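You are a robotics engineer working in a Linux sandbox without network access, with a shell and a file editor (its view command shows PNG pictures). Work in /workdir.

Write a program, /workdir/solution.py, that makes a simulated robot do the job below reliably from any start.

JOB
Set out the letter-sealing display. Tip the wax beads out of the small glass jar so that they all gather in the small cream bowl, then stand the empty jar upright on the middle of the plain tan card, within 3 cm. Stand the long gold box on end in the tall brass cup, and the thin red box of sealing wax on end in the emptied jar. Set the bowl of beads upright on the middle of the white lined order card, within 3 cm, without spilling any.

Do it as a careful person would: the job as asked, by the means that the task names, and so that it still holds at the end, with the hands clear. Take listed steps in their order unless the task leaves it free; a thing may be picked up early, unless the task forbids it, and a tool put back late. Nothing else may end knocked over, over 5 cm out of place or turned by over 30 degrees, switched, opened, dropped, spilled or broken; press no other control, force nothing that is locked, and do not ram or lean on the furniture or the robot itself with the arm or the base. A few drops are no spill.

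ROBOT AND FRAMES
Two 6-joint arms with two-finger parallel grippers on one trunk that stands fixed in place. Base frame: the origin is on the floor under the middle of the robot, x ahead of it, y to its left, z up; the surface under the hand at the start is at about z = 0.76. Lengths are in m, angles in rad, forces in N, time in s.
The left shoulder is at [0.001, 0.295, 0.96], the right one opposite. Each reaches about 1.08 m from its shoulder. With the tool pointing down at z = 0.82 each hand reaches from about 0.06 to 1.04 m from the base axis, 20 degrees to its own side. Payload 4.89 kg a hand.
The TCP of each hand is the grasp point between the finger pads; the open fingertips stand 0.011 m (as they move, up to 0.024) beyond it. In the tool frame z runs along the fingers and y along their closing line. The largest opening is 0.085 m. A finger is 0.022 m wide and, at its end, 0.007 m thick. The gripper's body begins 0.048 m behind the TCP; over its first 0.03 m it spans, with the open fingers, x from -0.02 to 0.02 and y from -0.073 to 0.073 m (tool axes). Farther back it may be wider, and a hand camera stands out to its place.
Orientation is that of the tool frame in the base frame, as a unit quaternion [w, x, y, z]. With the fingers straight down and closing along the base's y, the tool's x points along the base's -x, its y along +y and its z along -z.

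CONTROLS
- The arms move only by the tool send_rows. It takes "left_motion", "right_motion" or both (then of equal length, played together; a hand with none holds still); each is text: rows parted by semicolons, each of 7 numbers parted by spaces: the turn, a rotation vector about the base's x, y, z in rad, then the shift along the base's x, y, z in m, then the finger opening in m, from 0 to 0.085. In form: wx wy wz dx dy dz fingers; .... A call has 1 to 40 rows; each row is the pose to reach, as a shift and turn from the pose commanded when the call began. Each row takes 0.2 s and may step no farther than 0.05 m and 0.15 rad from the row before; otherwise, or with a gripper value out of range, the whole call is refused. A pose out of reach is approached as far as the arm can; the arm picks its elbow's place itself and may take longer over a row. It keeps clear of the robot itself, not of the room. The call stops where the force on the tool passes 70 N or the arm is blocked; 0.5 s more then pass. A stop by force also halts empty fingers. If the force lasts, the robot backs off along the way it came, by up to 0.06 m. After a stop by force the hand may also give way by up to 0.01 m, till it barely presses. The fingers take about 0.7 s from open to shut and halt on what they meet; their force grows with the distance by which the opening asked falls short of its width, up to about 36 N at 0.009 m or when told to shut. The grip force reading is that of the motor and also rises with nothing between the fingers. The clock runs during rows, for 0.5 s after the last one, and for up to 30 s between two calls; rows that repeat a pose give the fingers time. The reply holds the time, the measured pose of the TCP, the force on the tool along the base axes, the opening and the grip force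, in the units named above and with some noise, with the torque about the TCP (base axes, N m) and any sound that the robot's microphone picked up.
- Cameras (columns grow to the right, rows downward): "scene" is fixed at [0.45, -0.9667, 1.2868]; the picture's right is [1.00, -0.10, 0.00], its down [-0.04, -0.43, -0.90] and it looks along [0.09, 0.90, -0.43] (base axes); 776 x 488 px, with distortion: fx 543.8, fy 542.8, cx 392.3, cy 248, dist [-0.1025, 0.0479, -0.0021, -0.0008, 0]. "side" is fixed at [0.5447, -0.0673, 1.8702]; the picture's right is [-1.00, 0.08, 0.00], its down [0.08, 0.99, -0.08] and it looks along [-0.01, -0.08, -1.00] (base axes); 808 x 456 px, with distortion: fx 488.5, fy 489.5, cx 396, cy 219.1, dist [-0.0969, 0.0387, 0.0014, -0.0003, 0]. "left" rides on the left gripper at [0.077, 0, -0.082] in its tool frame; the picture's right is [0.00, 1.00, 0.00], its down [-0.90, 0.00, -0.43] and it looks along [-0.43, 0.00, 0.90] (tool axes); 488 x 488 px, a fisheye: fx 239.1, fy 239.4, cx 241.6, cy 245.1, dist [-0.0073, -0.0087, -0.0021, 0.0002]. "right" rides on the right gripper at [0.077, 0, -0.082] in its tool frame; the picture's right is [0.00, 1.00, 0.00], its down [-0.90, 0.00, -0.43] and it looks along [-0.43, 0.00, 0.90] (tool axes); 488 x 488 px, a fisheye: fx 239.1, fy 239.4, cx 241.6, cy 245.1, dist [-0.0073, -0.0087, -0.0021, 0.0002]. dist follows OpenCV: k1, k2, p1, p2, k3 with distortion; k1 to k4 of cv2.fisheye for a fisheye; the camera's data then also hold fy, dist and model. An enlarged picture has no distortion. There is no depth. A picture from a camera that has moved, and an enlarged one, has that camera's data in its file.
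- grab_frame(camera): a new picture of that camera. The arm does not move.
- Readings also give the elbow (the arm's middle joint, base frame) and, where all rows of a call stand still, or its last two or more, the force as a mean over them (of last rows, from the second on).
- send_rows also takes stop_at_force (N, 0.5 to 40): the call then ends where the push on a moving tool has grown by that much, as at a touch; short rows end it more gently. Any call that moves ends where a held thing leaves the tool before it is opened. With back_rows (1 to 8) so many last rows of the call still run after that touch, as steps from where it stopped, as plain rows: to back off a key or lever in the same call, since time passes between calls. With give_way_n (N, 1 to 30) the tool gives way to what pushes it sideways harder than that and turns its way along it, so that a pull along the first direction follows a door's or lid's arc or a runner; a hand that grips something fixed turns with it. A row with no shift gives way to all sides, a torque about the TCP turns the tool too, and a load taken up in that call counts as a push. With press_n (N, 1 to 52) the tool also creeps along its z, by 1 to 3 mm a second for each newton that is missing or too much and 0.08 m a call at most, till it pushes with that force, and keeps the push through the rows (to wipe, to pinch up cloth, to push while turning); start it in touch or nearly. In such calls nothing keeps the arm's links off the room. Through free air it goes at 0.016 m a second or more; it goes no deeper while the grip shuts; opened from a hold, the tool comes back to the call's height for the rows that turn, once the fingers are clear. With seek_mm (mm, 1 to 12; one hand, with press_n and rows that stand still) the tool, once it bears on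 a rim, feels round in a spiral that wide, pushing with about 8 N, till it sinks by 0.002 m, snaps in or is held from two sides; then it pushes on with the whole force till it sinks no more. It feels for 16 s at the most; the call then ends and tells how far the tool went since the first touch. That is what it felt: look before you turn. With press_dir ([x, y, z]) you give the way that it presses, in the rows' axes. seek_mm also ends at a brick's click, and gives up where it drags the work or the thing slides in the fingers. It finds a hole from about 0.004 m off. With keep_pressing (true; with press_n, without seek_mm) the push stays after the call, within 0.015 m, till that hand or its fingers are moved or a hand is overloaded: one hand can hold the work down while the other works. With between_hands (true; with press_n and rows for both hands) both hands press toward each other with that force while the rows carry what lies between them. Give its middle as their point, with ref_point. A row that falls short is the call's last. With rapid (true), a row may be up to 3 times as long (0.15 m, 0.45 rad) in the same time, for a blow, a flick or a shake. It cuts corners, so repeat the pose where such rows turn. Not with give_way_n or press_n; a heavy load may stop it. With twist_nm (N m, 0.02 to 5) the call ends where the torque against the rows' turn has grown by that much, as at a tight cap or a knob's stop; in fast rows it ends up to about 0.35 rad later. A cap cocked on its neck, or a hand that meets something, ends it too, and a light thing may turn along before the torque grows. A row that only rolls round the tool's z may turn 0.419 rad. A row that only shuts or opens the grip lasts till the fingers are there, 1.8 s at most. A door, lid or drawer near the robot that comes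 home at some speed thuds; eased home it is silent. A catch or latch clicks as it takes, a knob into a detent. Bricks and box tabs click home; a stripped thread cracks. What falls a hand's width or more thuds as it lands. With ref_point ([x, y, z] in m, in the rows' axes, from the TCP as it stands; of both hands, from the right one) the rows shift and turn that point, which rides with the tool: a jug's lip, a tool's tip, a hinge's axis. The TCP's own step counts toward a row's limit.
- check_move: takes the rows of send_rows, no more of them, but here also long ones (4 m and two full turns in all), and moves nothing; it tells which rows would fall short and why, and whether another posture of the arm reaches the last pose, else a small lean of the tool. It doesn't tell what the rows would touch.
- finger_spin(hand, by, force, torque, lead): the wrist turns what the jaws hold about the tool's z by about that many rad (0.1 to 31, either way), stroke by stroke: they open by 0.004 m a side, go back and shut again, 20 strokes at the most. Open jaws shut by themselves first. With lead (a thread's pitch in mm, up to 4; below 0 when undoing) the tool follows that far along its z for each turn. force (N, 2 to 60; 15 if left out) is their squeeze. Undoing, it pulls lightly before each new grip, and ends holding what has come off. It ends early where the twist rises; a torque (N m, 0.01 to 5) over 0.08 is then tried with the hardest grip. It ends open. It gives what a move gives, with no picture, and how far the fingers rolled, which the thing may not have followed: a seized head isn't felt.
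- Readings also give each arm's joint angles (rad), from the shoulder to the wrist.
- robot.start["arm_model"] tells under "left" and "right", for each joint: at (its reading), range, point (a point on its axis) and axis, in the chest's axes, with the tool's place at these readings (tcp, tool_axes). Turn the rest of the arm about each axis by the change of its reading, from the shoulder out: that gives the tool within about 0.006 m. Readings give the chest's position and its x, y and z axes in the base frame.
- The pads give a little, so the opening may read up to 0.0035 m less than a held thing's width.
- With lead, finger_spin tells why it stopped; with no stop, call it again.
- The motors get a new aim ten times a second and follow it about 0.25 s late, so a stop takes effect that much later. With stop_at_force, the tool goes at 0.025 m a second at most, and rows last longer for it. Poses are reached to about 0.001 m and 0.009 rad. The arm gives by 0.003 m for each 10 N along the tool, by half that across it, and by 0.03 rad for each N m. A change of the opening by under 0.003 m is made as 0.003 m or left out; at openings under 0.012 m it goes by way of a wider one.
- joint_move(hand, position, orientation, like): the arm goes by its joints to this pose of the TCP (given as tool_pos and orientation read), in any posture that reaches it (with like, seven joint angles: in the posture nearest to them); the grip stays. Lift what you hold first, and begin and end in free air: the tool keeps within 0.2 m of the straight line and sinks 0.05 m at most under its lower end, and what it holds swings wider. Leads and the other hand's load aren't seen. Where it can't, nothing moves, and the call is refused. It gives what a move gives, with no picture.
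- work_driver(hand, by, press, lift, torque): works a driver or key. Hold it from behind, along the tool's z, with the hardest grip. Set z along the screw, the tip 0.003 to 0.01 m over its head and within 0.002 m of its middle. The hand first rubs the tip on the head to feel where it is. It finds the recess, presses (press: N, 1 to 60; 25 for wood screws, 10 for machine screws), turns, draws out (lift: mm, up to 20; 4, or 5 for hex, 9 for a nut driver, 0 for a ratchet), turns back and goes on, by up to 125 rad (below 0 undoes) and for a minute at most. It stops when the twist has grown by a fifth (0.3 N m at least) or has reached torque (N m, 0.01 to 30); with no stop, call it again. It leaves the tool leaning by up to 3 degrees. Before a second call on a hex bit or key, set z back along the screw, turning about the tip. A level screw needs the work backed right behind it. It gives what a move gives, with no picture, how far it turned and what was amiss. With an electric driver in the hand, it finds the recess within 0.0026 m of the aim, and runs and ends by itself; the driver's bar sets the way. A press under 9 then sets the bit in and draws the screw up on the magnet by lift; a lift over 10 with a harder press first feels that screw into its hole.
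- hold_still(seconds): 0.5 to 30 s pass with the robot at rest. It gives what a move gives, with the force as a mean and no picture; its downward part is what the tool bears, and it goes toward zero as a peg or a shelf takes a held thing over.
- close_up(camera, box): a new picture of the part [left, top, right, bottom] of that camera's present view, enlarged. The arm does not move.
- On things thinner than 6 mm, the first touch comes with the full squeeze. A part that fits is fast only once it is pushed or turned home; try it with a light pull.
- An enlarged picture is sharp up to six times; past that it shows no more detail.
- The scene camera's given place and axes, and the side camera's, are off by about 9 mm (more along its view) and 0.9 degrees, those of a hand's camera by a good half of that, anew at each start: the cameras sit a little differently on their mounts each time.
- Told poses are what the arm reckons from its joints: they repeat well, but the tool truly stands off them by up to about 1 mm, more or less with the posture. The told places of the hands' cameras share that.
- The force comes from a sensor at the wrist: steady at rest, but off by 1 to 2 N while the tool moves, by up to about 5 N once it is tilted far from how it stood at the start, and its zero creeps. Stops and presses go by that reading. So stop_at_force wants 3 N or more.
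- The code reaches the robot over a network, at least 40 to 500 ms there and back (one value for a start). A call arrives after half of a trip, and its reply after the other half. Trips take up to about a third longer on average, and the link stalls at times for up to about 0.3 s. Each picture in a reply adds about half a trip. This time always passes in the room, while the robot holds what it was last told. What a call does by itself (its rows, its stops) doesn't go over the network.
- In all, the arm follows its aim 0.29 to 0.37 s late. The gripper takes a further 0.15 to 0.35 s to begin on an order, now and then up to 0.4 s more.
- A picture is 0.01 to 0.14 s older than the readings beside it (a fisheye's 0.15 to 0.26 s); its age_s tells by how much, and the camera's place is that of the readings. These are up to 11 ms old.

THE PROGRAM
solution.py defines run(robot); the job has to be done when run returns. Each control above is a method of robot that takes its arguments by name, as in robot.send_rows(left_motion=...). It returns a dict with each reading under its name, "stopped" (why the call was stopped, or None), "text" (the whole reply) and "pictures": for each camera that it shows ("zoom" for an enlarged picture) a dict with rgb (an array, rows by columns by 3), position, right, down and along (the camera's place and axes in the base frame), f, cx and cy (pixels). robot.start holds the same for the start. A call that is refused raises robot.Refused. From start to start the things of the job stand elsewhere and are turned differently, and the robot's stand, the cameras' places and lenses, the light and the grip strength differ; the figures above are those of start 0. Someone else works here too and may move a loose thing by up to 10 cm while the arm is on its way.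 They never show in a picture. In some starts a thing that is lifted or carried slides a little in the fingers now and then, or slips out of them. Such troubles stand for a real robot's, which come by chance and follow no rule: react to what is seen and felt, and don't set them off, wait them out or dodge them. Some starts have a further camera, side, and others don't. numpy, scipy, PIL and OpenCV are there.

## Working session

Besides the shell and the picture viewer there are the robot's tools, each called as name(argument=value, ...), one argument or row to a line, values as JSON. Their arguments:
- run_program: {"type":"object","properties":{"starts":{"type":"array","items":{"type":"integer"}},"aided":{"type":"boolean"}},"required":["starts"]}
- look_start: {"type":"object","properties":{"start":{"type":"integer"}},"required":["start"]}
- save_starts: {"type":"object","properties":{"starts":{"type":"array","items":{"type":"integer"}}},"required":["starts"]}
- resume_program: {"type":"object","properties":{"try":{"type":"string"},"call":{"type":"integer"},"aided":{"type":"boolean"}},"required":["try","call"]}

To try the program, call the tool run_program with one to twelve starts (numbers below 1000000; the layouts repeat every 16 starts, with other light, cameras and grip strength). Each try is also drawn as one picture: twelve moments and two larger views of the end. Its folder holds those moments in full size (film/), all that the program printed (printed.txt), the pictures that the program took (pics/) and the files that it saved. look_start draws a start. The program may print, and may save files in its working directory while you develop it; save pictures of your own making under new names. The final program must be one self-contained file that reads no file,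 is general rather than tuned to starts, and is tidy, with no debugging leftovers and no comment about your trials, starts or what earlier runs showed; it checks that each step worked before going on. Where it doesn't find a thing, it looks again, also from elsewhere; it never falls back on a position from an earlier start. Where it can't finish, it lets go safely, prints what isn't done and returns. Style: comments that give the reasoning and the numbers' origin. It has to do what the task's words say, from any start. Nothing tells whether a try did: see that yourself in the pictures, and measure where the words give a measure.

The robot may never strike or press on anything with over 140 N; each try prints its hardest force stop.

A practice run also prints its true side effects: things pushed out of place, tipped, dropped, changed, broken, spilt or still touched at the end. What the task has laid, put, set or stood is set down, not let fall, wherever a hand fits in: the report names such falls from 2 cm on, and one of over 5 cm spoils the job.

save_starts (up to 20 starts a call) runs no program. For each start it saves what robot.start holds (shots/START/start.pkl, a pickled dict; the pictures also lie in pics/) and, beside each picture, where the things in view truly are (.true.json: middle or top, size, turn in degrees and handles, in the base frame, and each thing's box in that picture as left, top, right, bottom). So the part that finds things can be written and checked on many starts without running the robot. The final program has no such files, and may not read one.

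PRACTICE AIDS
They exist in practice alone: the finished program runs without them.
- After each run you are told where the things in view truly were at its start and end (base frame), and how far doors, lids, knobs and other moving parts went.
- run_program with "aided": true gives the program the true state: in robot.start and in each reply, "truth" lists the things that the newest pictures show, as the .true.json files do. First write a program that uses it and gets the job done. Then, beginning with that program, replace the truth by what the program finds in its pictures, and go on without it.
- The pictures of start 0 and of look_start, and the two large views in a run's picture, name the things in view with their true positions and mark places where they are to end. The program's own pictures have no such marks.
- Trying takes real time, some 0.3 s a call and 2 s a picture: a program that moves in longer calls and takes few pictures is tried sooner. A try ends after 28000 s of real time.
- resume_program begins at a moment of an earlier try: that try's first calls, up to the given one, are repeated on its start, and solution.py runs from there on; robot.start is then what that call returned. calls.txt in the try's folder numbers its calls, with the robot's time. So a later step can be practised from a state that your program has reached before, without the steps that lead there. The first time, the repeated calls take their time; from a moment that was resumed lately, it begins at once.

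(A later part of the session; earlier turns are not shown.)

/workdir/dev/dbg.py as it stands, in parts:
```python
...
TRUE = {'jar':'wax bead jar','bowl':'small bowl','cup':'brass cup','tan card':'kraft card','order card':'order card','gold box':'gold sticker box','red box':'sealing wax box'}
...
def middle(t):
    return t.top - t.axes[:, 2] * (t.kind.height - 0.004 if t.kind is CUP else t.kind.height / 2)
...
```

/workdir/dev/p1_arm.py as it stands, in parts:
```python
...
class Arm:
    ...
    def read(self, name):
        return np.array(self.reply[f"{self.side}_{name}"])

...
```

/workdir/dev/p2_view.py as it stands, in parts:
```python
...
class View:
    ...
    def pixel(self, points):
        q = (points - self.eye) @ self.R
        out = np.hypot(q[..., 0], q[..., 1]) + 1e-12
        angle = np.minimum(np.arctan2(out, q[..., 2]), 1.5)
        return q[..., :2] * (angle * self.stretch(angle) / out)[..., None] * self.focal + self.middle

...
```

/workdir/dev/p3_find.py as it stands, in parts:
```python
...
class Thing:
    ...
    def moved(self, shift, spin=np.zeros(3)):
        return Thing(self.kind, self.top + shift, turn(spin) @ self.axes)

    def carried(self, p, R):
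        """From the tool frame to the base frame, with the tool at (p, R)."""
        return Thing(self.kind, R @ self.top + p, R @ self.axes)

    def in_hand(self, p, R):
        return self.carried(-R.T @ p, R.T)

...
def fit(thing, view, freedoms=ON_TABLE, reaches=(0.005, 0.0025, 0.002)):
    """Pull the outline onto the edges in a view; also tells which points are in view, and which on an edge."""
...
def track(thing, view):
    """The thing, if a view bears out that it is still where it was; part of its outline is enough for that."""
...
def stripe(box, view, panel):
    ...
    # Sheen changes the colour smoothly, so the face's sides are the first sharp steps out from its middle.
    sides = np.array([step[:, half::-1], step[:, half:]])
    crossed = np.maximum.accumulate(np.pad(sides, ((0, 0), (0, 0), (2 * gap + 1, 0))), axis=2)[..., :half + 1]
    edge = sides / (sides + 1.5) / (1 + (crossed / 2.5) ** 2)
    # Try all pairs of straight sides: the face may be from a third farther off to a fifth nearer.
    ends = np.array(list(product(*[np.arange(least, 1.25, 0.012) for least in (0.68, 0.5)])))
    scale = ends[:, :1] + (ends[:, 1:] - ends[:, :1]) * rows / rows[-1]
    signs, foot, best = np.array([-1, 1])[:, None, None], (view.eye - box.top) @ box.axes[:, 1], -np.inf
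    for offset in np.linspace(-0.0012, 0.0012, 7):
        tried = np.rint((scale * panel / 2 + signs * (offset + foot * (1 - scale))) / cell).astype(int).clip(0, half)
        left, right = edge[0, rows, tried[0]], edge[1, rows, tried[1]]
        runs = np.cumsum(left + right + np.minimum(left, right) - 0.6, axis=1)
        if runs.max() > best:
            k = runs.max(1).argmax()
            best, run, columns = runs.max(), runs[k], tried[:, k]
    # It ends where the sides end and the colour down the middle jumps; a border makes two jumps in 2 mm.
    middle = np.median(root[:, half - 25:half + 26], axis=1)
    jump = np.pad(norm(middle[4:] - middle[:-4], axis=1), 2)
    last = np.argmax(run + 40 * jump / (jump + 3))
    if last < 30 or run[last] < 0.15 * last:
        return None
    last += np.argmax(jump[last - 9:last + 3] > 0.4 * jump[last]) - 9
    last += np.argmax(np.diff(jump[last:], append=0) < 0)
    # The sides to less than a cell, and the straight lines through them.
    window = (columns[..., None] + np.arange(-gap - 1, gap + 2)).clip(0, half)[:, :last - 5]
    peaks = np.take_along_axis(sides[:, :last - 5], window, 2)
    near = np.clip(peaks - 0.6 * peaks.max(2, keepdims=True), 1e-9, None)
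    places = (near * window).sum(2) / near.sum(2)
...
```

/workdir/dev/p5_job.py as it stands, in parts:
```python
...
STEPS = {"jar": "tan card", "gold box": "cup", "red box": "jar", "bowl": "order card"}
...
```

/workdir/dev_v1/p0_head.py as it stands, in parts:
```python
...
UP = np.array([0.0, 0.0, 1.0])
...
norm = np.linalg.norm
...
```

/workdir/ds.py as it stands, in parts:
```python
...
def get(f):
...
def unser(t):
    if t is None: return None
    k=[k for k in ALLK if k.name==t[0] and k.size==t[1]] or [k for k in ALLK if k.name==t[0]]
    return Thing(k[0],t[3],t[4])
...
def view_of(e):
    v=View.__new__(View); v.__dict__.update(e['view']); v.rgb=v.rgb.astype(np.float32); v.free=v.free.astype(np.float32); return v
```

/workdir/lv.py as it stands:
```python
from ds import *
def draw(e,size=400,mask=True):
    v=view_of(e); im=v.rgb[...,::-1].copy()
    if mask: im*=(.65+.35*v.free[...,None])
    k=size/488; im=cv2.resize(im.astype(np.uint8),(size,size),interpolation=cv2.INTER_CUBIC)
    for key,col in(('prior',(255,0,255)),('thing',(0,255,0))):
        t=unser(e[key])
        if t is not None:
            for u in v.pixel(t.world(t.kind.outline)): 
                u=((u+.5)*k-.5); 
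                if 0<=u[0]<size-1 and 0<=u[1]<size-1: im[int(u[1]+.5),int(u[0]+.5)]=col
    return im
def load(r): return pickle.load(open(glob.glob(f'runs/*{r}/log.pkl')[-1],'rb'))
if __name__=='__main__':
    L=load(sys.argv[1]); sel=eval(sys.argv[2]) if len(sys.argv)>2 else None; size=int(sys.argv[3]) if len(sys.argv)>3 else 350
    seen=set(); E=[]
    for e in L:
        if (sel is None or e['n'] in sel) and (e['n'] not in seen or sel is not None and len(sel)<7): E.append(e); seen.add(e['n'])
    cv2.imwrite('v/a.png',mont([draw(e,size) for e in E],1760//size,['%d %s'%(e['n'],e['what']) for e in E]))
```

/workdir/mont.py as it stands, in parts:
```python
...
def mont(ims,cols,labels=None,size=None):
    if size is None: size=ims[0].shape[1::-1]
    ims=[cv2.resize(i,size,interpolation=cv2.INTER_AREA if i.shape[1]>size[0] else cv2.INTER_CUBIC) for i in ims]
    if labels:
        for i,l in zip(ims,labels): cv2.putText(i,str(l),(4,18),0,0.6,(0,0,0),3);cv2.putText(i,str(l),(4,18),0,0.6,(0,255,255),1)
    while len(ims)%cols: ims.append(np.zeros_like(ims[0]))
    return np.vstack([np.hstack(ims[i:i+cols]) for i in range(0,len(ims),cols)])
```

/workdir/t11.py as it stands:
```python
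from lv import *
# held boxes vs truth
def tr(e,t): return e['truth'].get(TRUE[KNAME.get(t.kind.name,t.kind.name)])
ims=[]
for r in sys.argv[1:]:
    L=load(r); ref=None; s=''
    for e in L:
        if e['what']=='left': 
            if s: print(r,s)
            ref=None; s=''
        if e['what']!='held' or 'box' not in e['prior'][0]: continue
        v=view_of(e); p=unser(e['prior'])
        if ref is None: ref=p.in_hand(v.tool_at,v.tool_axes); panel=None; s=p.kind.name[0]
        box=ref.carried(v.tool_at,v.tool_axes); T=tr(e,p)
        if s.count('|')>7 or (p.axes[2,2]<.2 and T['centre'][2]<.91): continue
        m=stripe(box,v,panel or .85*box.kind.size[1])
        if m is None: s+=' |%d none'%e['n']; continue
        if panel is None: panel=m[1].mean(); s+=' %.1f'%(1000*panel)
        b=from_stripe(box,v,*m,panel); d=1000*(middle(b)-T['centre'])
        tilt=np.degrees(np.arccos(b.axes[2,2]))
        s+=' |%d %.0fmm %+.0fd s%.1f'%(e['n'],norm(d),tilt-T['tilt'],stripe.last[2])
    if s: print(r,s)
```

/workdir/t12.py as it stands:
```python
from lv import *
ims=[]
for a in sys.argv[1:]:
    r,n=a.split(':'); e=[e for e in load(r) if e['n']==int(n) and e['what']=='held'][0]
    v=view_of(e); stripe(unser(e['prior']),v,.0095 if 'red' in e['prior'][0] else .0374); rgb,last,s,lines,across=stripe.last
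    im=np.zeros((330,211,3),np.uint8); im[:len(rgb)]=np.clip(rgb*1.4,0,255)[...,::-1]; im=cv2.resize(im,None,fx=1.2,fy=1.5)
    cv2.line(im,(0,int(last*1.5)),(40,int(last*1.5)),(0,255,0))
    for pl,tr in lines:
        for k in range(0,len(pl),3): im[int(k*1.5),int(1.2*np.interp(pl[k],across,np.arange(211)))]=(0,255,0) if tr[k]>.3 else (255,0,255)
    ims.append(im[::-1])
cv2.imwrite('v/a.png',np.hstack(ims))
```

```bash
cd /workdir && sed -i 's/rgb\*1.4/rgb*(200\/np.percentile(rgb,97))/' t12.py && python t12.py 011_start0:161 011_start4:119 011_start4:172 011_start10:125 011_start6:140 011_start6:200 && cat > t13.py <<'EOF'
from lv import *
from collections import defaultdict
# tracking of targets + jar in hand vs truth
R=defaultdict(list)
for r in sys.argv[1:]:
    for e in load(r):
        if e['what']=='spot' and e['prior'] is not None:
            v=view_of(e); p=unser(e['prior']); T=e['truth'][TRUE[e['name']]]
            t=track(p,v); c=T.get('centre',T.get('top'))
            off0=1000*norm(middle(p)[:2]-c[:2]); dist=norm(v.eye-p.top)
            R[e['name']].append((r[9:],e['n'],track.last[0],track.last[1],1000*track.last[2],off0,None if t is None else 1000*norm(middle(t)[:2]-c[:2]),dist,e['thing'] is not None))
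for k,rows in R.items():
    ok=[x for x in rows if x[6] is not None]; bad=[x for x in rows if x[6] is None and x[2]>.3]
    print(k,'n',len(rows),'ok',len(ok),'old ok',sum(x[8] for x in rows),'err p50/90/max',np.percentile([x[6] for x in ok],[50,90,100]).round(1))
    print('   worst',['%s:%d seen%.2f err%.1f d%.2f'%(x[0],x[1],x[2],x[6],x[7]) for x in sorted(ok,key=lambda x:-x[6])[:4]])
    print('   unseen',['%s:%d %.2f/%.2f off%.0f d%.2f'%(x[0],x[1],x[2],x[3],x[5],x[7]) for x in bad][:14])
EOF
OMP_NUM_THREADS=1 python t13.py 011_start0 011_start2 011_start4 011_start5 011_start6 011_start7 011_start9 011_start10
```

```text
jar n 93 ok 83 old ok 82 err p50/90/max [1.3 2.1 3.8]
   worst ['4:184 seen0.77 err3.8 d0.15', '4:178 seen0.53 err3.4 d0.27', '4:181 seen1.00 err2.5 d0.20', '6:218 seen0.52 err2.4 d0.18']
   unseen []
bowl n 93 ok 88 old ok 85 err p50/90/max [1.3 2.1 3.9]
   worst ['5:75 seen0.80 err3.9 d0.27', '5:81 seen0.67 err2.6 d0.20', '7:368 seen0.90 err2.6 d0.21', '7:75 seen1.00 err2.5 d0.22']
   unseen []
tan card n 40 ok 26 old ok 24 err p50/90/max [0.8 1.7 3.3]
   worst ['2:90 seen1.00 err3.3 d0.30', '10:90 seen1.00 err1.9 d0.34', '0:90 seen1.00 err1.8 d0.32', '7:92 seen0.43 err1.7 d0.23']
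   unseen []
gold box n 16 ok 16 old ok 16 err p50/90/max [1.3 1.7 1.8]
   worst ['7:133 seen1.00 err1.8 d0.17', '2:133 seen1.00 err1.7 d0.16', '7:130 seen1.00 err1.7 d0.22', '2:130 seen1.00 err1.5 d0.22']
   unseen []
cup n 42 ok 36 old ok 37 err p50/90/max [1.1 2.  3.1]
   worst ['5:187 seen0.99 err3.1 d0.24', '5:190 seen0.45 err2.7 d0.21', '5:184 seen0.84 err2.4 d0.29', '2:140 seen0.89 err2.3 d0.30']
   unseen ['6:152 0.70/0.19 off25 d0.14', '6:168 0.71/0.24 off23 d0.14', '6:183 0.76/0.10 off40 d0.16', '7:140 1.00/0.52 off1 d0.31', '7:143 0.90/0.70 off1 d0.25']
red box n 25 ok 25 old ok 24 err p50/90/max [1.2 1.8 2.2]
   worst ['2:165 seen1.00 err2.2 d0.21', '2:115 seen0.88 err2.1 d0.16', '2:168 seen1.00 err1.9 d0.15', '2:112 seen1.00 err1.7 d0.21']
   unseen []
order card n 121 ok 61 old ok 0 err p50/90/max [1.5 2.4 3. ]
   worst ['2:213 seen0.50 err3.0 d0.32', '2:254 seen0.65 err2.9 d0.30', '2:295 seen0.65 err2.9 d0.30', '2:336 seen0.66 err2.8 d0.30']
   unseen []
```

View /workdir/v/a.png

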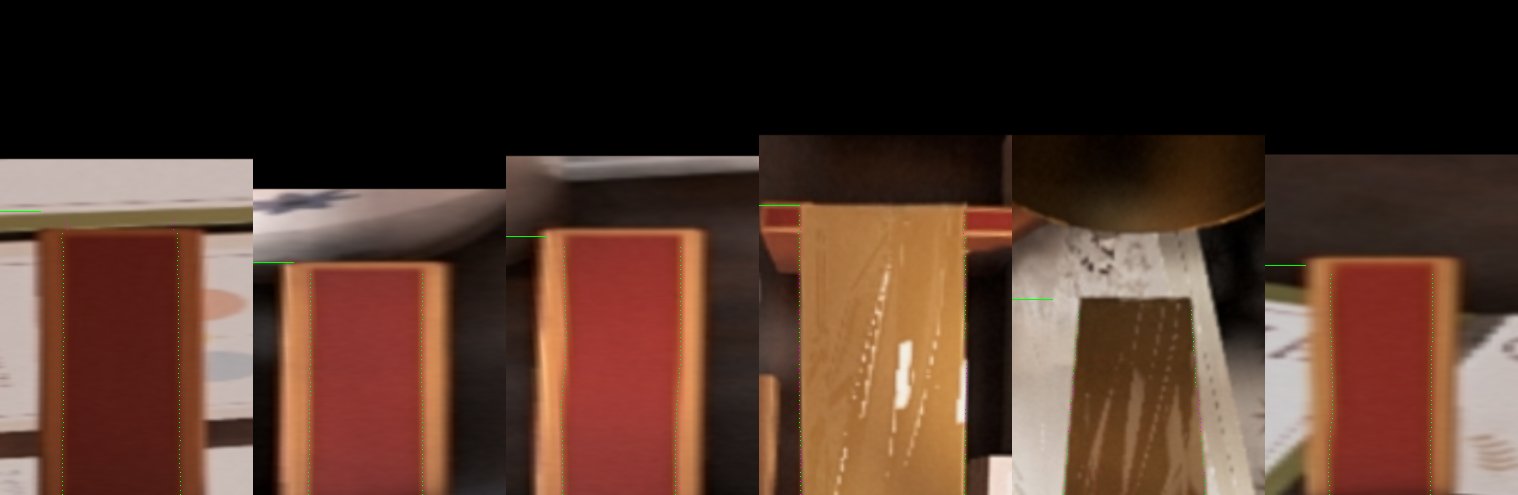

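```bash
cd /workdir && python - <<'EOF'
def sub(f,a,b,n=1):
    s=open(f).read(); assert a in s,(f,a); open(f,'w').write(s.replace(a,b,n))
f='dev/p3_find.py'
sub(f,'np.linspace(-0.0012, 0.0012, 7)','np.linspace(-0.002, 0.002, 11)')
sub(f,'np.minimum(left, right) - 0.6, axis=1)','np.minimum(left, right) - 0.7, axis=1)')
sub(f,'run + 40 * jump / (jump + 3)','run + 30 * jump ** 2 / (jump ** 2 + 1)')
sub(f,'run[last] < 0.15 * last','run[last] < 0.1 * last')
s=open(f).read()+'''

def settled(jar, view):
    """The held jar as a view shows it. It can only have slid and turned between the pads, most likely down."""
    x, y, z = view.tool_axes.T
    freedoms = np.array([(*0.004 * x, 0, 0, 0), (*0.004 * z, 0, 0, 0), (0, 0, 0, *0.04 * y)])
    fits = [fit(jar.moved(-drop * UP), view, freedoms) for drop in (0, 0.007, 0.014, 0.021)]
    fitted, seen, hit = max(fits, key=lambda found: found[2].sum() - 300 * norm(found[0].top - jar.top))
    #DBG
    settled.last = hit.sum() / max(seen.sum(), 1)
    #END
    return fitted if hit.sum() > max(30, 0.6 * seen.sum()) else jar
'''
open(f,'w').write(s)
EOF
cat > t14.py <<'EOF'
from lv import *
for r in sys.argv[1:]:
    load_=None; s=''
    for e in load(r):
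        if e['what']=='left' and s: print(r[9:],s); s=''; load_=None
        if e['what']!='held' or 'jar' not in e['prior'][0]: continue
        v=view_of(e); p=unser(e['prior']); T=e['truth']['wax bead jar']
        if load_ is None: load_=first=fit(p,v)[0].in_hand(v.tool_at,v.tool_axes)
        b=load_.carried(v.tool_at,v.tool_axes); b0=first.carried(v.tool_at,v.tool_axes)
        if b.axes[2,2]<.5: continue
        t=settled(b,v); load_=t.in_hand(v.tool_at,v.tool_axes)
        E=lambda t:'%.0f/%+.0f'%(1000*norm(middle(t)-T['centre']),np.degrees(np.arccos(t.axes[2,2].clip(-1,1)))-T['tilt'])
        s+=' |%s>%s %.1f'%(E(b0),E(t),settled.last)
EOF
OMP_NUM_THREADS=1 python t14.py 011_start0 011_start2 011_start4 011_start5 011_start6 011_start7 011_start9 011_start10;  OMP_NUM_THREADS=1 python t11.py 011_start0 011_start4 011_start6 011_start10 | sed 's/ s\([0-9]\)/,\1/g'
```

```text
0  |0/+0>0/+0 1.0 |1/+0>1/+0 1.0 |1/+1>2/+1 1.0 |1/-0>1/+0 0.9 |1/+0>1/-0 1.0 |1/-1>1/-0 1.0 |0/+0>1/+0 1.0 |1/-0>1/-0 1.0 |1/+1>1/+1 1.0
2  |2/+0>2/+0 1.0 |2/+0>2/+0 1.0 |2/+0>2/+0 1.0 |2/-0>2/-0 1.0 |1/+1>1/+1 1.0 |2/+0>2/+0 1.0 |2/+0>2/+0 1.0 |2/-0>2/-0 1.0 |2/-0>2/-0 1.0
4  |1/+0>1/+0 1.0 |1/+0>1/+1 1.0 |1/+0>2/+1 1.0 |1/+0>2/-0 1.0 |1/-0>1/+0 1.0 |2/-2>1/-1 1.0 |3/-2>1/+0 1.0 |2/+2>1/+1 1.0 |2/-3>1/+1 1.0
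5  |1/+0>2/+0 1.0 |1/+0>1/+0 1.0 |1/+0>1/+1 1.0 |0/+0>1/+1 1.0 |1/-0>1/-1 1.0 |1/-0>1/-1 1.0 |1/-0>1/-1 1.0 |0/+0>1/+1 1.0 |1/+0>1/-1 1.0
5  |1/+0>1/+1 1.0 |1/+0>1/+1 1.0 |1/+0>1/+2 1.0 |1/-1>1/+1 1.0 |0/-0>2/+1 1.0 |1/+0>1/+3 1.0 |1/-0>2/+2 1.0
6  |2/+0>1/+0 1.0 |2/+0>1/+0 1.0 |2/+0>0/+1 1.0 |2/+0>1/+1 1.0 |2/+0>1/+1 1.0 |2/+0>1/+0 1.0 |2/+0>1/+0 1.0 |3/-0>2/-0 1.0 |1/+0>0/+0 1.0 |2/+0>2/+0 1.0 |2/+0>1/+1 1.0 |2/+0>1/+1 1.0 |2/+0>1/+1 1.0
7  |2/+0>2/+0 1.0 |2/+0>2/+1 1.0 |2/+0>2/-1 1.0 |1/+0>1/-1 1.0 |1/+0>2/-1 1.0 |2/+0>1/-1 1.0 |2/+0>1/-1 1.0 |2/+0>2/-0 1.0 |2/+0>1/-1 1.0
9  |1/+0>1/+0 1.0 |1/+0>1/+1 1.0 |1/+0>1/+0 1.0 |1/-0>0/-0 1.0 |1/-2>1/-1 1.0 |1/-0>1/-0 1.0 |1/+1>1/-0 0.9 |2/+1>1/+1 1.0
10  |1/+0>0/+1 1.0 |0/+0>1/+1 1.0 |1/+0>1/+1 1.0 |1/+0>1/+2 1.0 |1/-0>1/-1 1.0 |1/+0>1/+2 1.0 |1/+0>1/+1 1.0 |1/+0>1/+1 1.0 |1/+0>1/+1 1.0 |1/-0>0/-1 1.0
011_start0 g 37.5 |120 1mm +1d,1.6 |123 1mm +0d,1.3 |126 2mm +0d,1.1 |129 4mm -3d,1.2 |132 1mm +0d,1.0
011_start0 r 9.7 |155 1mm +1d,1.4 |158 1mm +1d,1.4 |161 1mm +2d,1.3 |164 1mm +3d,1.3 |167 1mm +2d,1.2 |170 1mm +3d,1.1
011_start4 r 9.4 |119 2mm +2d,1.5
011_start4 g 37.1 |137 1mm +2d,1.6 |140 1mm +1d,1.4 |143 1mm +0d,1.5 |146 2mm -2d,1.3 |149 1mm -1d,1.2
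011_start4 r 9.6 |172 2mm +3d,1.4 |175 3mm +2d,1.3 |178 2mm -1d,1.5 |181 2mm -3d,1.5 |184 2mm -4d,1.4
011_start6 g 37.1 |131 2mm +1d,0.7 |134 2mm -0d,1.0 |137 1mm +0d,1.4 |140 3mm +0d,0.4 |152 3mm +0d,0.4 |156 3mm -0d,0.4 |168 2mm -0d,0.4 |172 2mm -1d,0.5
011_start6 r 9.3 |194 2mm +1d,1.4 |197 3mm +4d,1.4 |200 4mm -4d,1.5 |203 3mm -3d,1.5 |206 3mm -5d,1.5 |218 3mm -3d,1.5 |225 3mm -3d,1.5 |235 4mm -4d,1.5
011_start10 g 37.3 |122 1mm +0d,0.5 |125 1mm +0d,0.4 |128 1mm +0d,0.9 |131 2mm -5d,1.1
011_start10 r 9.6 |154 2mm +2d,1.3 |157 3mm +5d,1.4 |160 1mm -3d,1.4 |163 1mm -0d,1.5 |166 1mm +1d,1.5
```

```bash
cd /workdir && cat > t15.py <<'EOF'
from lv import *
ims=[];labs=[]
for r in sys.argv[1:]:
    L=load(r); c=0
    for i,e in enumerate(L[:-1]):
        if e['what']=='left' and L[i+1]['what']=='spot' and L[i+1]['name']==STEPS[e['name']] and c<3:
            n=L[i+1]; v=view_of(n); p=unser(n['prior']); u=v.pixel(p.top*[1,1,0]+[0,0,.82]).astype(int); c+=1
            im=cv2.getRectSubPix(v.rgb,(150,150),tuple(map(float,u))); ims.append(cv2.resize(im,(215,215),interpolation=cv2.INTER_CUBIC).clip(0,255).astype(np.uint8)[...,::-1].copy()); labs.append(r[9:]+' %d'%n['n'])
o=sorted(range(len(ims)),key=lambda k:k)
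cv2.imwrite('v/a.png',mont(ims,8,labs))
EOF
python t15.py 011_start0 011_start2 011_start4 011_start5 011_start6 011_start7 011_start9 011_start10
```

```text
(no output)
```

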